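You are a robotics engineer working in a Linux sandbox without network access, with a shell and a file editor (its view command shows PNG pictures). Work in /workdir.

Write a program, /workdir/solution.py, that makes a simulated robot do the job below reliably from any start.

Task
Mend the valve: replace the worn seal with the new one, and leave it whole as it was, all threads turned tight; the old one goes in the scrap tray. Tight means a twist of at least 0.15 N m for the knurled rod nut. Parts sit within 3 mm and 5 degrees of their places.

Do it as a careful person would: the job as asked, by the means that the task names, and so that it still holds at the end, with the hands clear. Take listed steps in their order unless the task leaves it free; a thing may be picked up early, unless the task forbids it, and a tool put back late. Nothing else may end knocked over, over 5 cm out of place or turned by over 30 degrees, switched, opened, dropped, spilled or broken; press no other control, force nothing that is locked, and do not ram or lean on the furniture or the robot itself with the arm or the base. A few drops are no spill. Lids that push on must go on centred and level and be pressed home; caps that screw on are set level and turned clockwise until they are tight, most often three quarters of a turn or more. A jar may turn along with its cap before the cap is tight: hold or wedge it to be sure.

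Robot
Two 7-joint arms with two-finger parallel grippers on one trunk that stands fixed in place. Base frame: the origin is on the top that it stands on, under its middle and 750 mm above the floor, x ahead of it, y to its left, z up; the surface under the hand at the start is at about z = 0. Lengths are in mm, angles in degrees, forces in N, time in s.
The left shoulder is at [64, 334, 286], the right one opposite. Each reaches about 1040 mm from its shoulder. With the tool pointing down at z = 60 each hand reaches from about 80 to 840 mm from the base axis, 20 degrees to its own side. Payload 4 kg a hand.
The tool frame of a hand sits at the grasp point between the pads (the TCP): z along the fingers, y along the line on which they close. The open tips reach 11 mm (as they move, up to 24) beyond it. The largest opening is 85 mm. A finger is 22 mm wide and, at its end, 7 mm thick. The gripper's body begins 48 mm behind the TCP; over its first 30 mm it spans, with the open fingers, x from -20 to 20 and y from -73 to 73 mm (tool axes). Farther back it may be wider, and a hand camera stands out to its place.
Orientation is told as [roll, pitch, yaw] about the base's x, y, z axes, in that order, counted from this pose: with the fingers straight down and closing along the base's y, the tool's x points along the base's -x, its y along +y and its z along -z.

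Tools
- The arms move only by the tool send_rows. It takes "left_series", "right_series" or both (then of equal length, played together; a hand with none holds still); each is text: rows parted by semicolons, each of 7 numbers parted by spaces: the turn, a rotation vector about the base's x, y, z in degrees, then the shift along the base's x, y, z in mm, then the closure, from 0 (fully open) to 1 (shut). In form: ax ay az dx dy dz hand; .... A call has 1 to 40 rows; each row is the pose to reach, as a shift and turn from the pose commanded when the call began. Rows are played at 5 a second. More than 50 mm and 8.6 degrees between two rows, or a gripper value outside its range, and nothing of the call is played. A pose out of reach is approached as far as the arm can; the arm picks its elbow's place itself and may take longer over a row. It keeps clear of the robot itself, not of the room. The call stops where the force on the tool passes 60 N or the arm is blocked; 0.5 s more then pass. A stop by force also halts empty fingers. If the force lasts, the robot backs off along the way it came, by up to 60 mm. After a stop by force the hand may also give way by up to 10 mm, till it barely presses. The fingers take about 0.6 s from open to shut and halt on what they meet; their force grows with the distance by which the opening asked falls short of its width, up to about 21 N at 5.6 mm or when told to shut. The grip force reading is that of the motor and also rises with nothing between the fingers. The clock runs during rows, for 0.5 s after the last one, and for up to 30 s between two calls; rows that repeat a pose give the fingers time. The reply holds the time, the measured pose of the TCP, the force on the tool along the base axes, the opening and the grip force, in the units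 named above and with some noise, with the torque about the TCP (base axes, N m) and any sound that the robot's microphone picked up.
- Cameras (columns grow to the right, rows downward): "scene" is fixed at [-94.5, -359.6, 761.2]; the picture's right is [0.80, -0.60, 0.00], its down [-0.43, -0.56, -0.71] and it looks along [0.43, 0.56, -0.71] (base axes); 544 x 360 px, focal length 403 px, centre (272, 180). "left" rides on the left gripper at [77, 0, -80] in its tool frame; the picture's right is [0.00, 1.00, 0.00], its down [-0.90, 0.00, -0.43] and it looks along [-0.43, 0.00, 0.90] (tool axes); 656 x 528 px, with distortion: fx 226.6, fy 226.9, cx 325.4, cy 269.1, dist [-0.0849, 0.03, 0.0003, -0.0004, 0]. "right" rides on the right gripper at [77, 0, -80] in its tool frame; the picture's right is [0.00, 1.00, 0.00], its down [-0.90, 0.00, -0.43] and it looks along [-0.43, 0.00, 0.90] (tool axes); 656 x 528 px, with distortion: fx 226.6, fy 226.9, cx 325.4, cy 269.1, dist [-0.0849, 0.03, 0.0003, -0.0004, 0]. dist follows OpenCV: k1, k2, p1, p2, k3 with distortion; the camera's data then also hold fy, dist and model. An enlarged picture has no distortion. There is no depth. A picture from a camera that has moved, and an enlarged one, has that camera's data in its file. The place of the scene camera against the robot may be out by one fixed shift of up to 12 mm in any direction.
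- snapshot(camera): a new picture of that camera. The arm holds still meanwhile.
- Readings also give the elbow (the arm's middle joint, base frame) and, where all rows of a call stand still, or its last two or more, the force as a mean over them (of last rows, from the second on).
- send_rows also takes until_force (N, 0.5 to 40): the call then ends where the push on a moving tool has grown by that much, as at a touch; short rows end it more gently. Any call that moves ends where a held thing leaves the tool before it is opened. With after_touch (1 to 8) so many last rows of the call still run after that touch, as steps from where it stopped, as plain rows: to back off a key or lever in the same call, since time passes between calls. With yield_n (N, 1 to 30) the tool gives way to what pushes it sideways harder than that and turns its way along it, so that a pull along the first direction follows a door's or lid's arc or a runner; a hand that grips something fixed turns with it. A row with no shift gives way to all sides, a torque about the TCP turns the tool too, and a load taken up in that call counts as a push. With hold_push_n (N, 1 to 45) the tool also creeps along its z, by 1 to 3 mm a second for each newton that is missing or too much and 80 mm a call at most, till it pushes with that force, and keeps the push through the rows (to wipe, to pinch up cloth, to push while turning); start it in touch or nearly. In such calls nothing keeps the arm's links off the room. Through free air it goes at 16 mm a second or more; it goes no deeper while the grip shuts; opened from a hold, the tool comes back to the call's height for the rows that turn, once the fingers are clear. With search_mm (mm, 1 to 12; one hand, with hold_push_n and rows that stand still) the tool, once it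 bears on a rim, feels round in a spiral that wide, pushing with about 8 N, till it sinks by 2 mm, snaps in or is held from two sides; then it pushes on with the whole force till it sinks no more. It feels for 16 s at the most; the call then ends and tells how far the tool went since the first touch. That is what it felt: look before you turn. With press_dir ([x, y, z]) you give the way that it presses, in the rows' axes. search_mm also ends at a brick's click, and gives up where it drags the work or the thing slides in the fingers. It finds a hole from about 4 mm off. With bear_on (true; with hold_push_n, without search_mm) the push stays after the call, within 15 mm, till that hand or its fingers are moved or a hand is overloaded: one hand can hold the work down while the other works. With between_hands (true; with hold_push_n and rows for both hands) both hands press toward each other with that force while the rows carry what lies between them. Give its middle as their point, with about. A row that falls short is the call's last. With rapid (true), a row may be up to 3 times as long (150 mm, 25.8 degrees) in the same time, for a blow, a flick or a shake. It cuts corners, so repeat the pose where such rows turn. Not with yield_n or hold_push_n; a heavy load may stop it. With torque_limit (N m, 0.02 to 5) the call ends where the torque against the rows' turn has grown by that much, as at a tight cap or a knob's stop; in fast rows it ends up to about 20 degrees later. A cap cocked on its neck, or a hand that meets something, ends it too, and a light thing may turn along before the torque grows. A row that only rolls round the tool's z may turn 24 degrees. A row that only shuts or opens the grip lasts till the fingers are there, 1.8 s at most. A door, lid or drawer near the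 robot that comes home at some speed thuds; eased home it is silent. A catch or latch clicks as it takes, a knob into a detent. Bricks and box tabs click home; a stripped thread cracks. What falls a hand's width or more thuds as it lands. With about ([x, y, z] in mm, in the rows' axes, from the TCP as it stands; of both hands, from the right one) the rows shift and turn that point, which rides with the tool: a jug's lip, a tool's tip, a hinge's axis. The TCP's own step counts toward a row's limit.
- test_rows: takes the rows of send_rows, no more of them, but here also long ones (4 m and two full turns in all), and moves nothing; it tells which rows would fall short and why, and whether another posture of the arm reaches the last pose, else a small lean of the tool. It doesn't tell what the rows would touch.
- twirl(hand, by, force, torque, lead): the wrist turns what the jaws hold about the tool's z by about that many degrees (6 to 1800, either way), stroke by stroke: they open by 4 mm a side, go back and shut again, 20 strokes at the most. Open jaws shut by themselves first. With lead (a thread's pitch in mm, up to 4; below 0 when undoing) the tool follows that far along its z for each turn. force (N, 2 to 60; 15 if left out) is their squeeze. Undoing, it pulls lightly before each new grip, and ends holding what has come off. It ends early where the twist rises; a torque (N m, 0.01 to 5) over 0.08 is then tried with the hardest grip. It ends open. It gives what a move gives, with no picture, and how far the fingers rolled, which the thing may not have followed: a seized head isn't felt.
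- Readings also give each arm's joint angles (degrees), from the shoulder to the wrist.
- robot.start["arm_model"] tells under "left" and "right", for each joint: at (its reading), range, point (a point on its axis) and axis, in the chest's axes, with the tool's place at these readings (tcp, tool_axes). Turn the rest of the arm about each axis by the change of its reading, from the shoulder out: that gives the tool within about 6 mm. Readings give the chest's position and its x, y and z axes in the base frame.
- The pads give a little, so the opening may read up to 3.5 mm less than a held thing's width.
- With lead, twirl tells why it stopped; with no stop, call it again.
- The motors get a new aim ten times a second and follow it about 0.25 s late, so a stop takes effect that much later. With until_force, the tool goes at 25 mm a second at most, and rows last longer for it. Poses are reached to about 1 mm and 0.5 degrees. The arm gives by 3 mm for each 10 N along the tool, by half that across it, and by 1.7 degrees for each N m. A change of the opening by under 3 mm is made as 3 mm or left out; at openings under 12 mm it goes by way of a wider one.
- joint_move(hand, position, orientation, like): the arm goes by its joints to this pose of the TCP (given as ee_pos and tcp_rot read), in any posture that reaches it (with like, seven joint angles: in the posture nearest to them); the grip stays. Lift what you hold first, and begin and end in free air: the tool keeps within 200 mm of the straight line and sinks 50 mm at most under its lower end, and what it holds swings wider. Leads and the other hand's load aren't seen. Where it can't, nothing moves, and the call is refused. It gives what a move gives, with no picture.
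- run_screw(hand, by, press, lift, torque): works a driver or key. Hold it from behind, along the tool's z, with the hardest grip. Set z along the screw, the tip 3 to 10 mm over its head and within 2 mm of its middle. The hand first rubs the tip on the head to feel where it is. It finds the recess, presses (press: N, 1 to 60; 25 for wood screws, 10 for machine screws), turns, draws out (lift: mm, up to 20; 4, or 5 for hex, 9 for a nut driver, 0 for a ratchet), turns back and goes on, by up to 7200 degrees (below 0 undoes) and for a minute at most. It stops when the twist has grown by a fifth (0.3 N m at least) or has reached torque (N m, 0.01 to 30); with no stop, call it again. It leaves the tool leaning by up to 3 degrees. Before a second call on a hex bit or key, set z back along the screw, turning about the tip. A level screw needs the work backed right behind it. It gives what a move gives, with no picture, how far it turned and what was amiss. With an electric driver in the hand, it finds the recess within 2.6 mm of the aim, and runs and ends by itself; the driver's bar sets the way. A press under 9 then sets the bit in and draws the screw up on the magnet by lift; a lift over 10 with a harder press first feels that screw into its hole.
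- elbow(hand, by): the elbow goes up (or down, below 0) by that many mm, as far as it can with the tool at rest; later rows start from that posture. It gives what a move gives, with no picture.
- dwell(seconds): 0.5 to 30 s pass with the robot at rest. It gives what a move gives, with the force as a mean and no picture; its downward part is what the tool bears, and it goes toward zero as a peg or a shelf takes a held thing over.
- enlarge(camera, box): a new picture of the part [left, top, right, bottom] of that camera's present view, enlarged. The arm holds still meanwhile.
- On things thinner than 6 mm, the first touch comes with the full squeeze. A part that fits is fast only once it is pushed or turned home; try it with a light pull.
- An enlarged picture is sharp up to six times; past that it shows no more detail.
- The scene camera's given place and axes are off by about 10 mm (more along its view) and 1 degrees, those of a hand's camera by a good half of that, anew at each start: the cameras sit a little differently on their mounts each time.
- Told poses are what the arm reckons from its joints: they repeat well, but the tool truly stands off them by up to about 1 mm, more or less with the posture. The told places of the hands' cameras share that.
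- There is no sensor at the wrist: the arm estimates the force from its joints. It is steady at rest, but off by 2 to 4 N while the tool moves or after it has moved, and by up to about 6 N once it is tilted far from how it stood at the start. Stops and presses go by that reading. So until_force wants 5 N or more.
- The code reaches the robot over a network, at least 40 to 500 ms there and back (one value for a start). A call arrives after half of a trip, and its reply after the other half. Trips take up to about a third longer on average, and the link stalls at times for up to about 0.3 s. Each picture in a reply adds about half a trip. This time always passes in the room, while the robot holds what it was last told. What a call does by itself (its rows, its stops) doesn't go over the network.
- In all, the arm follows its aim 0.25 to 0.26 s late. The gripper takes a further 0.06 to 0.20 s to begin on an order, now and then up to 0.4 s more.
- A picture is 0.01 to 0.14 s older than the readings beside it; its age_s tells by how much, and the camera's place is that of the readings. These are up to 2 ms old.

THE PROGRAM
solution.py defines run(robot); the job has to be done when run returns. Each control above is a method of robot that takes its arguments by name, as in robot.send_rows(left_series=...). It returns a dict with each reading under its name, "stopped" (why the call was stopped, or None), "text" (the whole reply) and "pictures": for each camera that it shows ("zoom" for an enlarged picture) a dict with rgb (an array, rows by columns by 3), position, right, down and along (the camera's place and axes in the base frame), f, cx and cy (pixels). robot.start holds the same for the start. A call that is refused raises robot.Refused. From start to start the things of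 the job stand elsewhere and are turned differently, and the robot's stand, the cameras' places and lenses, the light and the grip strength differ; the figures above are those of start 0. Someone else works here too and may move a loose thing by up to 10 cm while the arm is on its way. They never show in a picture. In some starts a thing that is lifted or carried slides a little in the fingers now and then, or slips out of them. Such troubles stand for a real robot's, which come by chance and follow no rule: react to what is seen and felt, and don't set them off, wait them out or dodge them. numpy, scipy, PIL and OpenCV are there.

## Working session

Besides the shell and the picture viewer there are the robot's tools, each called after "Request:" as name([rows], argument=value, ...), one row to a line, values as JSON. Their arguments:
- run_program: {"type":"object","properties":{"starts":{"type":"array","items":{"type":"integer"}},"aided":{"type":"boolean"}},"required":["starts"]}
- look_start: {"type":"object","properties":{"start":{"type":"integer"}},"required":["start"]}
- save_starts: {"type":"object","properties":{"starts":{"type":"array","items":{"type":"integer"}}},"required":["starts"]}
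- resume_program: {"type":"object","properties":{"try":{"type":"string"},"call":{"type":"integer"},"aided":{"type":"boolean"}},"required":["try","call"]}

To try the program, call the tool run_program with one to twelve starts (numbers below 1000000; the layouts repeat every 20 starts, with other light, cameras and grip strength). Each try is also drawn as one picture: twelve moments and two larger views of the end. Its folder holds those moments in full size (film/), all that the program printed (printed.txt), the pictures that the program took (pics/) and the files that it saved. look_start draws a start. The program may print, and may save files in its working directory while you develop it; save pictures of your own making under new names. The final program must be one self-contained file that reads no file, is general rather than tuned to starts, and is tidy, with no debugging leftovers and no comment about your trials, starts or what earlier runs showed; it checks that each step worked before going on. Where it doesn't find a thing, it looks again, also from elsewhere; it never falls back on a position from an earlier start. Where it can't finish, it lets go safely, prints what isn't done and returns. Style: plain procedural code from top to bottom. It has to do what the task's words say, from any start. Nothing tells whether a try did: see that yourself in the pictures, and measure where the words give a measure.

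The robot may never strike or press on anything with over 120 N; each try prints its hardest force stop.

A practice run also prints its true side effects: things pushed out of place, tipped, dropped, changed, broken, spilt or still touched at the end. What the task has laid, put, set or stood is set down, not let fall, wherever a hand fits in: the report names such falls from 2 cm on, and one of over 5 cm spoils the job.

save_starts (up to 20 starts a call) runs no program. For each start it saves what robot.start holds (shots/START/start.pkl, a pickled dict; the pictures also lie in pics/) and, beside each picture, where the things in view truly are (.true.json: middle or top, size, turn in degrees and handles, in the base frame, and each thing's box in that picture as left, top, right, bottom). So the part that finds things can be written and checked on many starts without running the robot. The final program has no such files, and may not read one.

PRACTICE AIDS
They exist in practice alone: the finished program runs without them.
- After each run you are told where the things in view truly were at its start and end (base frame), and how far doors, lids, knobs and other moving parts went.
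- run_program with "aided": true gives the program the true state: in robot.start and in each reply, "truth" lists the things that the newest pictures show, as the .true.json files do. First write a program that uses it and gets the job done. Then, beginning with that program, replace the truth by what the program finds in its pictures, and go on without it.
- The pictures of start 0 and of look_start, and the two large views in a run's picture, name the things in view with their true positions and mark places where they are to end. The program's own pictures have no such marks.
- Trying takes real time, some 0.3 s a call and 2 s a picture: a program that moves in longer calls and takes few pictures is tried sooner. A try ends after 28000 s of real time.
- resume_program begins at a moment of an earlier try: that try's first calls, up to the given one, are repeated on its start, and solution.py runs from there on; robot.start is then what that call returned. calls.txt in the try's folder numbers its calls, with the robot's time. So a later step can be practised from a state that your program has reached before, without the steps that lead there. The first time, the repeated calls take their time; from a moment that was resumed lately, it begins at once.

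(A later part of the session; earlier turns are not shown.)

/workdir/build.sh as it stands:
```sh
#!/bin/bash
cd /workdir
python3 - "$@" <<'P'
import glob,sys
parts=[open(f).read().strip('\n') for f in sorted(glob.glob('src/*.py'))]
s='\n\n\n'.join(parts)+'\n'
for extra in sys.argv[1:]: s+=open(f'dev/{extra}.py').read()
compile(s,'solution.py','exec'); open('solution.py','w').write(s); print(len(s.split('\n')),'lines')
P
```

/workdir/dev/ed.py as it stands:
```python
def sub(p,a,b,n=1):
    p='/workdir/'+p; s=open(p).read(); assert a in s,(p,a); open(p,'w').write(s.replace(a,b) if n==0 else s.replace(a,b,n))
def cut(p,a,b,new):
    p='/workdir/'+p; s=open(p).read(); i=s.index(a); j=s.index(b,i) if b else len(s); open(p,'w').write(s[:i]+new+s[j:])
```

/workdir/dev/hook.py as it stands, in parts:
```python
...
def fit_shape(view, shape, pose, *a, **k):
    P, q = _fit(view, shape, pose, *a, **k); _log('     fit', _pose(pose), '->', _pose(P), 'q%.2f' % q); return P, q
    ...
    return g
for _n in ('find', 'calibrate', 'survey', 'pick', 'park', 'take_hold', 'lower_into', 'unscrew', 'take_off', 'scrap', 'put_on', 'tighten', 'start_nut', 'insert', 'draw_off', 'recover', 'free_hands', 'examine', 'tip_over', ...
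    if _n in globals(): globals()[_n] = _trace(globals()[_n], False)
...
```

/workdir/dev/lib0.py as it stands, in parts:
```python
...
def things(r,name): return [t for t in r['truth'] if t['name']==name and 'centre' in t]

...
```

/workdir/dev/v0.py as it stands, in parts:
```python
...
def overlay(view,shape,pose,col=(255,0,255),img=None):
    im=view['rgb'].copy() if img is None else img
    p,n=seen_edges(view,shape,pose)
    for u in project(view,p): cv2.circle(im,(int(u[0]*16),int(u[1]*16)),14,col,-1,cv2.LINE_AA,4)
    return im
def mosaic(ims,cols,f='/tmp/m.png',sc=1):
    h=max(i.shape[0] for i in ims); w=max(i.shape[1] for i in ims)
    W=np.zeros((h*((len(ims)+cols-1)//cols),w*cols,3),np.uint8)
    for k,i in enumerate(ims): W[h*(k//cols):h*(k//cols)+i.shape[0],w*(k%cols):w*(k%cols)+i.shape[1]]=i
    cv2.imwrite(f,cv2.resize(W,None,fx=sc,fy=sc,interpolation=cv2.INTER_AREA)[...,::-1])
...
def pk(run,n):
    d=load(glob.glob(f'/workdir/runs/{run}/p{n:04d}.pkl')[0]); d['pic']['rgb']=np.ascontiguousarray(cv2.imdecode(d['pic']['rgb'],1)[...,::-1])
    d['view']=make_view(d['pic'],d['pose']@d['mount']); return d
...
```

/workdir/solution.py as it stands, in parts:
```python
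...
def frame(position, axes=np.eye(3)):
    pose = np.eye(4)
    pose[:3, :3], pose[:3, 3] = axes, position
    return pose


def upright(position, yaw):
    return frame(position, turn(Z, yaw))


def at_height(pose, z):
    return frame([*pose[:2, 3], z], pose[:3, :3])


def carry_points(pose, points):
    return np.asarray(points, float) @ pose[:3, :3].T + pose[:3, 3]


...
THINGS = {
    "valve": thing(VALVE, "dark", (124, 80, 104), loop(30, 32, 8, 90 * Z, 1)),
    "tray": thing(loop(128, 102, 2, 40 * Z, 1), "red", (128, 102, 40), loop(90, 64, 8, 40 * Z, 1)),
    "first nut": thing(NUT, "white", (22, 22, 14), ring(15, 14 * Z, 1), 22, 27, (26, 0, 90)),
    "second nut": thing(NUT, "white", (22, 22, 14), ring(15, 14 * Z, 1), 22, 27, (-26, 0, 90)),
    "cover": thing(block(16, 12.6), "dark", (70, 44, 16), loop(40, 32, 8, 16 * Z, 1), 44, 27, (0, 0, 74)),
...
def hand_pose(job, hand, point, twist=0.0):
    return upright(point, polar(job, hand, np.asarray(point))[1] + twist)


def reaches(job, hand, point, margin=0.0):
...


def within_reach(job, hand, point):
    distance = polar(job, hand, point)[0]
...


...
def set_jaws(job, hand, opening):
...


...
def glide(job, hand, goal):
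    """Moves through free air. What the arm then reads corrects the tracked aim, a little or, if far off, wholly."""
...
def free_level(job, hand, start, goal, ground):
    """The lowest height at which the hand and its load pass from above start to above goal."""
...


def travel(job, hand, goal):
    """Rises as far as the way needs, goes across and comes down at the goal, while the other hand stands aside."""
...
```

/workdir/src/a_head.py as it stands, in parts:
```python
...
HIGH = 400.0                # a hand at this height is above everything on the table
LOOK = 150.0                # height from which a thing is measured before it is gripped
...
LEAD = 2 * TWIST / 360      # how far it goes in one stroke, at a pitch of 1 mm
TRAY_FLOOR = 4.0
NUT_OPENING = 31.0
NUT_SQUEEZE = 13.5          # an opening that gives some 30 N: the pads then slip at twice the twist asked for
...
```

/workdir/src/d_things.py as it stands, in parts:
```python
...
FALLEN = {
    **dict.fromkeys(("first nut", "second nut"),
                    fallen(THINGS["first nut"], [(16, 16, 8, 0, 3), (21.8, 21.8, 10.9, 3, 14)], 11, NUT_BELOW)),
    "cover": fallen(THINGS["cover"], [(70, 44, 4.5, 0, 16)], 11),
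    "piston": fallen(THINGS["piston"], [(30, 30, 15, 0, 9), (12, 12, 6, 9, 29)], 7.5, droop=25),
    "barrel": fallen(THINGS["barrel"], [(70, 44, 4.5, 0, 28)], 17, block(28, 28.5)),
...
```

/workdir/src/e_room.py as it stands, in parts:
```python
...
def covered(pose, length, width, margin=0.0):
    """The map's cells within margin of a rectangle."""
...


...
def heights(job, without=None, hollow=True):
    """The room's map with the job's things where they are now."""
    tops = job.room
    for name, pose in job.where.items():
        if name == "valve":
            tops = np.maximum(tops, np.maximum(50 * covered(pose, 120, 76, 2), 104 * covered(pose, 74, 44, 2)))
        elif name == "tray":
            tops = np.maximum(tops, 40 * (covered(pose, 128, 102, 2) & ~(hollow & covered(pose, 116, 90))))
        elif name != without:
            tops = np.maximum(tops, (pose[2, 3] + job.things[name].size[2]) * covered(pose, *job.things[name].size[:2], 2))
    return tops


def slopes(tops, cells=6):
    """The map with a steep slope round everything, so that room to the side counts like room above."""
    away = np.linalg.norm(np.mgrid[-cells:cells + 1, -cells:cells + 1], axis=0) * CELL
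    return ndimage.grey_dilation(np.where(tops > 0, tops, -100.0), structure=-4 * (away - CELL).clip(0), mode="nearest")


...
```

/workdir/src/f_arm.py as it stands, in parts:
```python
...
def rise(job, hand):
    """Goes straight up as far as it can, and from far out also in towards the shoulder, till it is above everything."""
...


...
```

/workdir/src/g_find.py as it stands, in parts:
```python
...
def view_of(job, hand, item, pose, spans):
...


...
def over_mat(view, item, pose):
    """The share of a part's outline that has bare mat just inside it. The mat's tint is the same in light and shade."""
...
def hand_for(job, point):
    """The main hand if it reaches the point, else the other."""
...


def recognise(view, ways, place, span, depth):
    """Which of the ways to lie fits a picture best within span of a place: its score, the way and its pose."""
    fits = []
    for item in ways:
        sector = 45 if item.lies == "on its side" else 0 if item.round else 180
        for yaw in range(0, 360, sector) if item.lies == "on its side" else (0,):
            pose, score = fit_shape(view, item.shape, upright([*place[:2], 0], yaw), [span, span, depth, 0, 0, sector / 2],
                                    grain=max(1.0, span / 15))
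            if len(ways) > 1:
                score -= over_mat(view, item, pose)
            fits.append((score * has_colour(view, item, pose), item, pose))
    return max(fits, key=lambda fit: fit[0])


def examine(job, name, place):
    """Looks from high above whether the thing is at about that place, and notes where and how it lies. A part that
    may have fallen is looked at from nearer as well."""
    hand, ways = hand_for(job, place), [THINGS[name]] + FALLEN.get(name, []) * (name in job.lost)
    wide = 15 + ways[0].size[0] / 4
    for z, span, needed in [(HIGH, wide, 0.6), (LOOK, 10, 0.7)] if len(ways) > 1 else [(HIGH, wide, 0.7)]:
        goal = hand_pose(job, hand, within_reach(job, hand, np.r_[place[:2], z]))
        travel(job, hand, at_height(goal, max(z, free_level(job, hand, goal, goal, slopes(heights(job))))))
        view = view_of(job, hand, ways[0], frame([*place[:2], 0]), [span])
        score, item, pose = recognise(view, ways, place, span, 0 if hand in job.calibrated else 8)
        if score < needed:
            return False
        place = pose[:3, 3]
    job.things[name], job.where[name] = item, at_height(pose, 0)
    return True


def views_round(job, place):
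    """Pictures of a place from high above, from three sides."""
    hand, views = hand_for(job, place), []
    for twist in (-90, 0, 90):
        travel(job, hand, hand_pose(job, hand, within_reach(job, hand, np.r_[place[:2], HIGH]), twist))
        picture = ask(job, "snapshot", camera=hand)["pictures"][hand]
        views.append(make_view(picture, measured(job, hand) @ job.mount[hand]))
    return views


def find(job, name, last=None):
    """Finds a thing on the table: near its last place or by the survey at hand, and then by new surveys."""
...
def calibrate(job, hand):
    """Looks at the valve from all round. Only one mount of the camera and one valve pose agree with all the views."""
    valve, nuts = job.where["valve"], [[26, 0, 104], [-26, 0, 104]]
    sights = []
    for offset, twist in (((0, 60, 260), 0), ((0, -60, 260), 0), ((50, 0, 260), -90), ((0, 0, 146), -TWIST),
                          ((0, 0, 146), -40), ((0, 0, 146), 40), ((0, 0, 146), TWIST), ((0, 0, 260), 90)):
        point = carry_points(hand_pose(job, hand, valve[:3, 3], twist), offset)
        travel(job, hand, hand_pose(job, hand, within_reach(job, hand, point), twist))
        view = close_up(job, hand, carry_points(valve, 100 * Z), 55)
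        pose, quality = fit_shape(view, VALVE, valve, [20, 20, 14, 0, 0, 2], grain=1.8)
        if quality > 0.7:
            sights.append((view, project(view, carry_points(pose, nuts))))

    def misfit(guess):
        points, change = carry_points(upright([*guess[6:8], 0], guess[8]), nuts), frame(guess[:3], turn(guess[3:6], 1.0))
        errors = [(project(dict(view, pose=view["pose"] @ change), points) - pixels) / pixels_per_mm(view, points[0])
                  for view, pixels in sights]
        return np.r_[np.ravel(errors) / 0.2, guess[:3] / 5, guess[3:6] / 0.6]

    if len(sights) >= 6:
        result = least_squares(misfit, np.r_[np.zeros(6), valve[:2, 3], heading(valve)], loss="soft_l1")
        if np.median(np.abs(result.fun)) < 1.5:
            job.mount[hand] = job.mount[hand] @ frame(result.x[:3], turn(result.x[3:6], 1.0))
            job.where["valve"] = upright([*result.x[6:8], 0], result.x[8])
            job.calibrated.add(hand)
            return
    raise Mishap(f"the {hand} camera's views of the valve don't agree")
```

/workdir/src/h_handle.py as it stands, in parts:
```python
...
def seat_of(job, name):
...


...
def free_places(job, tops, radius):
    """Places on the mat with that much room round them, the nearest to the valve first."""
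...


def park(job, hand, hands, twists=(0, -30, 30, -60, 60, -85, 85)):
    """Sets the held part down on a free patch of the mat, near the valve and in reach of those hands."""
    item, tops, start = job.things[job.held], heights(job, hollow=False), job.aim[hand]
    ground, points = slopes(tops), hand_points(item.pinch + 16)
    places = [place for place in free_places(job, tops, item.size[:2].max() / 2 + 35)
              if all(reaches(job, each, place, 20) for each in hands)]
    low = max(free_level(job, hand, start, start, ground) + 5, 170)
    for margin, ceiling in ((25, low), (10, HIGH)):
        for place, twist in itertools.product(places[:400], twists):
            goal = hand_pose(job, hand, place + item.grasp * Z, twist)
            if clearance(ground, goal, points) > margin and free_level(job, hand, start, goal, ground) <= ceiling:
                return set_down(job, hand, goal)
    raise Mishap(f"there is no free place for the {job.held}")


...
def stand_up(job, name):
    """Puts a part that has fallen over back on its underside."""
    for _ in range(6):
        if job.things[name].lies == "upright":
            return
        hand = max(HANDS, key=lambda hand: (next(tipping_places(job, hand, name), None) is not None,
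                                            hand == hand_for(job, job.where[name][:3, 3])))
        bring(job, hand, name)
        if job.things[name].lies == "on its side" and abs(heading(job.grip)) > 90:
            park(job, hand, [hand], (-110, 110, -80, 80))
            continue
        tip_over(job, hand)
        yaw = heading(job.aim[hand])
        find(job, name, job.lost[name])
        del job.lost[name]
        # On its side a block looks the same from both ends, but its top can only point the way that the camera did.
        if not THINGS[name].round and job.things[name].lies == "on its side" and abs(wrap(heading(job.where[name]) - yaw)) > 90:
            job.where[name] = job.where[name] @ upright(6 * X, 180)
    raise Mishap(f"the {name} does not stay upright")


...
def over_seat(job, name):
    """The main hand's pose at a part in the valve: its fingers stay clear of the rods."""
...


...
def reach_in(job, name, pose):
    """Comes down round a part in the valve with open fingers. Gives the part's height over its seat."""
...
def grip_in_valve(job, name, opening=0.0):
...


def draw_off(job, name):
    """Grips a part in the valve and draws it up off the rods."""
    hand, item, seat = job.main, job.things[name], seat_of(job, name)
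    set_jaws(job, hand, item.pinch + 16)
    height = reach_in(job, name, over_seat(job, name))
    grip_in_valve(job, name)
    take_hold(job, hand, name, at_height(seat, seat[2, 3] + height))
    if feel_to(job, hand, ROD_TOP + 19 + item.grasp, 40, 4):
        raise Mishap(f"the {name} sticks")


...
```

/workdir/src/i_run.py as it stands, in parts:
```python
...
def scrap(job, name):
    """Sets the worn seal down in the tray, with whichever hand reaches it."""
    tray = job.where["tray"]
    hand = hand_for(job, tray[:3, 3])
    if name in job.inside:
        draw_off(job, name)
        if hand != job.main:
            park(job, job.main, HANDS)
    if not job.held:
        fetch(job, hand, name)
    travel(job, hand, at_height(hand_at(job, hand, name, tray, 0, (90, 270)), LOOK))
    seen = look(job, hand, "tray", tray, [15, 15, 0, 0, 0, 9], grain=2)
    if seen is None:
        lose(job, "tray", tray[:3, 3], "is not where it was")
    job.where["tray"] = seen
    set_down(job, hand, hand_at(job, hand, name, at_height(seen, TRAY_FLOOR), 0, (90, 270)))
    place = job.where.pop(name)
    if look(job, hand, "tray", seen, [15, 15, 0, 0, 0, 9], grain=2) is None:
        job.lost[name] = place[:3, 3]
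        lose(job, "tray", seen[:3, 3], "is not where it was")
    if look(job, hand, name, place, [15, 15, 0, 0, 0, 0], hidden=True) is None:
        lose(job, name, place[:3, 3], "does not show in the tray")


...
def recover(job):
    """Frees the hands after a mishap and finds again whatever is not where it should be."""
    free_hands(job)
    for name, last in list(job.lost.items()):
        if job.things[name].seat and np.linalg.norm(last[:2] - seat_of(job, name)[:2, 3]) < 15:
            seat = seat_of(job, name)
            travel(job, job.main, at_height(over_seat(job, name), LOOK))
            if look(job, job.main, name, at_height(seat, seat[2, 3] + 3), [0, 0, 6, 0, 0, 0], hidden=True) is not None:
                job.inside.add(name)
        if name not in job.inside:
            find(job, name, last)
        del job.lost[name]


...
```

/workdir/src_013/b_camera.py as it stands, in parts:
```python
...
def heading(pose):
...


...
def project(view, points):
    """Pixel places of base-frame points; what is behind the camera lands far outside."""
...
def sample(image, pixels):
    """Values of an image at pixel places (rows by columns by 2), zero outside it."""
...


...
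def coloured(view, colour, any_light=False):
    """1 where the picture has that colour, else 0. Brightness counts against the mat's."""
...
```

```bash
cd /workdir; cp -r src src_016; cat > /tmp/e.py <<'P'
exec(open('/workdir/dev/ed.py').read())
sub('src/a_head.py','TRAY_FLOOR = 4.0\n','TRAY_FLOOR, PLATE = 4.0, 6.0\n')
cut('src/e_room.py','''            tops = np.maximum(tops, np.maximum(50 * covered''','''        elif name == "tray":''','''            for length, width, height in ((124, 80, PLATE), (90, 40, 30), (14, 84, 42), (74, 44, 104)):
                tops = np.maximum(tops, height * covered(pose, length, width, 3))
''')
sub('src/e_room.py','''def slopes(''','''def footing(job, point):
    """The height of what a part lies on at a point: the tray's floor, the valve's plate or the mat."""
    for name, level in (("tray", TRAY_FLOOR), ("valve", PLATE)):
        if name in job.where:
            inside = np.abs(carry_points(np.linalg.inv(job.where[name]), point)) < THINGS[name].size / 2
            if inside[:2].all():
                return level
    return 0.0


def slopes(''')
sub('src/g_find.py','''def recognise(''','''def viewpoint(job, hand, place, offset, twist):
    """The hand's pose at an offset from a place on the table, in its own axes, or as near to that as it reaches."""
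    point = carry_points(hand_pose(job, hand, np.r_[place[:2], 0], twist), offset)
    return hand_pose(job, hand, within_reach(job, hand, point), twist)


def recognise(''')
sub('src/g_find.py','upright([*place[:2], 0], yaw), [span','upright(place, yaw), [span')
cut('src/g_find.py','''    wide = 15 + ways[0].size[0] / 4''','''def views_round''','''    stages = [((77, 0, HIGH), 15 + ways[0].size[0] / 4, 0.6 if len(ways) > 1 else 0.7), ((0, 0, LOOK), 10, 0.7)]
    ground = slopes(heights(job))
    for offset, span, needed in stages[:len(ways)]:
        place = np.r_[place[:2], footing(job, place)]
        goals = [viewpoint(job, hand, place, offset, twist) for twist in (0, -90, 90)]
        goals = [at_height(goal, max(goal[2, 3], free_level(job, hand, goal, goal, ground))) for goal in goals]
        travel(job, hand, min(goals, key=lambda goal: goal[2, 3]))
        view = view_of(job, hand, ways[0], frame(place), [span])
        score, item, pose = recognise(view, ways, place, span, 0 if hand in job.calibrated else 8)
        if score < needed:
            return False
        place = pose[:3, 3]
    job.things[name], job.where[name] = item, at_height(pose, footing(job, place))
    return True


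''')
sub('src/g_find.py','travel(job, hand, hand_pose(job, hand, within_reach(job, hand, np.r_[place[:2], HIGH]), twist))','travel(job, hand, viewpoint(job, hand, place, HIGH * Z, twist))')
sub('src/g_find.py','''        point = carry_points(hand_pose(job, hand, valve[:3, 3], twist), offset)
        travel(job, hand, hand_pose(job, hand, within_reach(job, hand, point), twist))
''','''        travel(job, hand, viewpoint(job, hand, valve[:3, 3], offset, twist))
''')
cut('src/h_handle.py','''    places = [place for place in free_places(job, tops, item.size[:2].max() / 2 + 35)''','''            goal = hand_pose(job, hand, place + item.grasp''','''    low = max(free_level(job, hand, start, start, ground) + 5, 170)
    for room, margin, ceiling, count in ((35, 25, low, 400), (35, 10, HIGH, None), (15, 5, HIGH, None)):
        places = [place for place in free_places(job, tops, item.size[:2].max() / 2 + room)
                  if all(reaches(job, each, place, 20) for each in hands)]
        for place, twist in itertools.product(places[:count], twists):
''')
sub('src/h_handle.py','''def draw_off(''','''def in_seat(job, name):
    """Tells by sight and by feel whether a lost part has fallen back into its place in the valve."""
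    set_jaws(job, job.main, job.things[name].pinch + 16)
    try:
        reach_in(job, name, over_seat(job, name))
        grip_in_valve(job, name)
        job.inside.add(name)
    except Mishap:
        job.inside.discard(name)
    set_jaws(job, job.main, job.things[name].pinch + 16)
    glide(job, job.main, at_height(job.aim[job.main], LOOK))
    return name in job.inside


def draw_off(''')
cut('src/i_run.py','''        if job.things[name].seat and np.linalg.norm''','''        del job.lost[name]''','''        near_seat = job.things[name].seat and np.linalg.norm(last[:2] - seat_of(job, name)[:2, 3]) < 15
        if not (near_seat and in_seat(job, name)):
            find(job, name, last)
''')
sub('src/i_run.py','''    hand = hand_for(job, tray[:3, 3])
    if name in job.inside:''','''    hand = hand_for(job, tray[:3, 3])
    if name in job.where and footing(job, job.where[name][:3, 3]) == TRAY_FLOOR:
        return
    if name in job.inside:''')
P
python3 /tmp/e.py; ./build.sh hook; grep -n "def recover" -A12 solution.py | head -30
```

```text
1274 lines
1178:def recover(job):
1179-    """Frees the hands after a mishap and finds again whatever is not where it should be."""
1180-    free_hands(job)
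1181-    for name, last in list(job.lost.items()):
1182-        near_seat = job.things[name].seat and np.linalg.norm(last[:2] - seat_of(job, name)[:2, 3]) < 15
1183-        if not (near_seat and in_seat(job, name)):
1184-            find(job, name, last)
1185-        del job.lost[name]
1186-
1187-
1188-def attempt(job, step, name):
1189-    """Does a step, and again after each mishap. Tells whether it is done."""
1190-    for job.tries in range(7):
```

```bash
cd /workdir; cat > /tmp/e.py <<'P'
exec(open('/workdir/dev/ed.py').read())
sub('src/h_handle.py','''    glide(job, job.main, at_height(job.aim[job.main], LOOK))
    return name in job.inside''','''    rise(job, job.main)
    return name in job.inside''')
sub('dev/hook.py',"'tip_over', 'stand_up')","'tip_over', 'stand_up', 'in_seat', 'work_free')")
P
python3 /tmp/e.py; ./build.sh hook
```

```text
1274 lines
```

Request:
run_program(starts=[1,2,4,15,16,17])

```text
start 1: the program ran to its end; ended at 1846 s after 920 calls; force stops 0; side effects: none; picture: runs/017_start1/film.png
truly, at the start (base frame, mm): new seal middle [148.0, 147.0, 7.0], turned -136.0 degrees; air barrel middle [240.0, 72.0, 60.0], turned -90.0 degrees; brass piston middle [240.0, 72.0, 76.0], turned -90.0 degrees; end cover middle [240.0, 72.0, 82.0], turned -90.0 degrees; knurled rod nut middle [240.0, 98.0, 97.0], turned -90.0 degrees; knurled rod nut middle [240.0, 46.0, 97.0], turned -90.0 degrees; scrap tray top [240.0, -118.0, 4.0], turned -69.0 degrees; valve leaflet middle [443.0, -46.0, 133.0], turned -91.0 degrees; scrap tray middle [240.0, -118.0, 20.0], turned -69.0 degrees; parts box middle [690.0, 542.0, 23.0], turned -97.0 degrees
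truly, at the end (base frame, mm): air barrel middle [240.0, 72.0, 60.0], turned -90.0 degrees; brass piston middle [240.0, 72.0, 76.0], turned 127.0 degrees; end cover middle [240.0, 72.0, 82.0], turned -90.0 degrees; knurled rod nut middle [240.0, 98.0, 97.0], turned 140.0 degrees; knurled rod nut middle [240.0, 46.0, 97.0], turned -88.0 degrees; worn seal middle [241.0, -117.0, 11.0], turned -159.0 degrees; scrap tray top [240.0, -118.0, 4.0], turned -69.0 degrees
[call 136] Mishap: the right hand stopped: stopped in row 4 (right hand): the held thing left the tool; the commanded pose is now the measured one.
[call 312] Mishap: the right hand stopped: stopped in row 5 (right hand): the held thing left the tool; the commanded pose is now the measured one.
[call 415] Mishap: the piston is not to be found.
[call 518] Mishap: the piston is not to be found.
[call 622] Mishap: the piston is not to be found.
The valve is mended, its nuts are tight and the worn seal is in the scrap tray.
END calls 920 t 1846.0 main right

start 2: the program ran to its end; ended at 1438 s after 530 calls; force stops 0; side effects: none; picture: runs/017_start2/film.png
truly, at the start (base frame, mm): new seal middle [230.0, -244.0, 7.0], turned -143.0 degrees; air barrel middle [380.0, 13.0, 60.0], turned 45.0 degrees; brass piston middle [380.0, 13.0, 76.0], turned 45.0 degrees; end cover middle [380.0, 13.0, 82.0], turned 45.0 degrees; knurled rod nut middle [362.0, -6.0, 97.0], turned 45.0 degrees; knurled rod nut middle [399.0, 31.0, 97.0], turned 45.0 degrees; scrap tray top [581.0, 204.0, 4.0], turned 45.0 degrees; valve leaflet middle [252.0, 208.0, 133.0], turned 43.0 degrees; scrap tray middle [581.0, 204.0, 20.0], turned 45.0 degrees
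truly, at the end (base frame, mm): new seal middle [381.0, 13.0, 49.0], turned -98.0 degrees; air barrel middle [381.0, 13.0, 60.0], turned 45.0 degrees; brass piston middle [380.0, 13.0, 76.0], turned 45.0 degrees; end cover middle [381.0, 12.0, 82.0], turned 45.0 degrees; knurled rod nut middle [362.0, -6.0, 97.0], turned -108.0 degrees; knurled rod nut middle [399.0, 31.0, 97.0], turned -83.0 degrees; worn seal middle [583.0, 202.0, 11.0], turned -33.0 degrees; scrap tray top [581.0, 204.0, 4.0], turned 45.0 degrees; supply carton middle [419.0, 653.0, 55.0], turned 48.0 degrees
[call 292] Mishap: the left hand stopped: stopped in row 5 (left hand): the held thing left the tool; the commanded pose is now the measured one.
[call 318] Mishap: the left hand stopped: stopped in row 5 (left hand): the held thing left the tool; the commanded pose is now the measured one.
The valve is mended, its nuts are tight and the worn seal is in the scrap tray.
END calls 530 t 1437.5 main left

start 4: the program ran to its end; ended at 1212 s after 527 calls; force stops 0; side effects: none; picture: runs/017_start4/film.png
truly, at the start (base frame, mm): new seal middle [402.0, 235.0, 7.0], turned 11.0 degrees; air barrel middle [240.0, 22.0, 60.0], turned -90.0 degrees; brass piston middle [240.0, 22.0, 76.0], turned -90.0 degrees; end cover middle [240.0, 22.0, 82.0], turned -90.0 degrees; knurled rod nut middle [240.0, 48.0, 97.0], turned -90.0 degrees; knurled rod nut middle [240.0, -4.0, 97.0], turned -90.0 degrees; scrap tray top [144.0, -194.0, 4.0], turned -62.0 degrees; valve leaflet middle [576.0, -1.0, 133.0], turned -82.0 degrees
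truly, at the end (base frame, mm): air barrel middle [240.0, 22.0, 60.0], turned -90.0 degrees; brass piston middle [240.0, 22.0, 76.0], turned -90.0 degrees; end cover middle [240.0, 21.0, 82.0], turned -90.0 degrees; knurled rod nut middle [240.0, 48.0, 97.0], turned 151.0 degrees; knurled rod nut middle [240.0, -4.0, 97.0], turned 170.0 degrees; worn seal middle [146.0, -193.0, 11.0], turned 28.0 degrees; scrap tray top [144.0, -194.0, 4.0], turned -62.0 degrees
[call 328] Mishap: the cover has something in the way of the fingers.
The valve is mended, its nuts are tight and the worn seal is in the scrap tray.
END calls 527 t 1211.7 main left

start 15: the program ran to its end; ended at 1300 s after 522 calls; force stops 0; side effects: none; picture: runs/017_start15/film.png
truly, at the start (base frame, mm): new seal middle [189.0, 223.0, 7.0], turned 176.0 degrees; air barrel middle [190.0, -28.0, 60.0], turned -90.0 degrees; brass piston middle [190.0, -28.0, 76.0], turned -90.0 degrees; end cover middle [190.0, -28.0, 82.0], turned -90.0 degrees; knurled rod nut middle [190.0, -2.0, 97.0], turned -90.0 degrees; knurled rod nut middle [190.0, -54.0, 97.0], turned -90.0 degrees; scrap tray top [240.0, -190.0, 4.0], turned -79.0 degrees; valve leaflet middle [481.0, -100.0, 133.0], turned -97.0 degrees; scrap tray middle [240.0, -190.0, 20.0], turned -79.0 degrees
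truly, at the end (base frame, mm): new seal middle [190.0, -28.0, 49.0], turned 176.0 degrees; air barrel middle [190.0, -28.0, 60.0], turned -90.0 degrees; brass piston middle [190.0, -28.0, 76.0], turned -105.0 degrees; end cover middle [190.0, -28.0, 82.0], turned -90.0 degrees; knurled rod nut middle [190.0, -2.0, 97.0], turned 133.0 degrees; knurled rod nut middle [190.0, -54.0, 97.0], turned -81.0 degrees; worn seal middle [243.0, -190.0, 11.0], turned 11.0 degrees; scrap tray top [240.0, -190.0, 4.0], turned -79.0 degrees; supply carton middle [615.0, -508.0, 55.0], turned -87.0 degrees
The valve is mended, its nuts are tight and the worn seal is in the scrap tray.
END calls 522 t 1300.1 main left

start 16: the program ran to its end; ended at 1518 s after 552 calls; force stops 0; side effects: none; picture: runs/017_start16/film.png
truly, at the start (base frame, mm): new seal middle [172.0, 222.0, 7.0], turned -122.0 degrees; air barrel middle [190.0, -28.0, 60.0], turned -90.0 degrees; brass piston middle [190.0, -28.0, 76.0], turned -90.0 degrees; end cover middle [190.0, -28.0, 82.0], turned -90.0 degrees; knurled rod nut middle [190.0, -2.0, 97.0], turned -90.0 degrees; knurled rod nut middle [190.0, -54.0, 97.0], turned -90.0 degrees; scrap tray top [182.0, -188.0, 4.0], turned -70.0 degrees; valve leaflet middle [446.0, -68.0, 133.0], turned -101.0 degrees; parts box middle [640.0, 442.0, 23.0], turned -97.0 degrees; scrap tray middle [182.0, -188.0, 20.0], turned -70.0 degrees
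truly, at the end (base frame, mm): new seal middle [190.0, -28.0, 49.0], turned 28.0 degrees; air barrel middle [190.0, -28.0, 60.0], turned -90.0 degrees; brass piston middle [190.0, -28.0, 76.0], turned -90.0 degrees; end cover middle [190.0, -29.0, 82.0], turned -90.0 degrees; knurled rod nut middle [190.0, -2.0, 97.0], turned -91.0 degrees; knurled rod nut middle [190.0, -54.0, 97.0], turned 146.0 degrees; worn seal middle [183.0, -188.0, 11.0], turned 20.0 degrees; scrap tray top [182.0, -188.0, 4.0], turned -70.0 degrees; supply carton middle [615.0, -508.0, 55.0], turned -87.0 degrees
The valve is mended, its nuts are tight and the worn seal is in the scrap tray.
END calls 552 t 1518.2 main left

start 17: the program ran to its end; ended at 1096 s after 478 calls; force stops 0; side effects: none; picture: runs/017_start17/film.png
truly, at the start (base frame, mm): new seal middle [349.0, 35.0, 7.0], turned 163.0 degrees; air barrel middle [240.0, 122.0, 60.0], turned -90.0 degrees; brass piston middle [240.0, 122.0, 76.0], turned -90.0 degrees; end cover middle [240.0, 122.0, 82.0], turned -90.0 degrees; knurled rod nut middle [240.0, 148.0, 97.0], turned -90.0 degrees; knurled rod nut middle [240.0, 96.0, 97.0], turned -90.0 degrees; scrap tray top [214.0, -103.0, 4.0], turned -58.0 degrees; valve leaflet middle [509.0, -8.0, 133.0], turned -98.0 degrees; scrap tray middle [214.0, -103.0, 20.0], turned -58.0 degrees
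truly, at the end (base frame, mm): new seal middle [240.0, 122.0, 49.0], turned 73.0 degrees; air barrel middle [240.0, 122.0, 60.0], turned -90.0 degrees; brass piston middle [240.0, 122.0, 76.0], turned -90.0 degrees; end cover middle [240.0, 122.0, 82.0], turned -90.0 degrees; knurled rod nut middle [240.0, 148.0, 97.0], turned 109.0 degrees; knurled rod nut middle [240.0, 96.0, 97.0], turned 136.0 degrees; worn seal middle [216.0, -102.0, 11.0], turned -148.0 degrees; scrap tray top [214.0, -103.0, 4.0], turned -58.0 degrees
The valve is mended, its nuts are tight and the worn seal is in the scrap tray.
END calls 478 t 1095.7 main right
```

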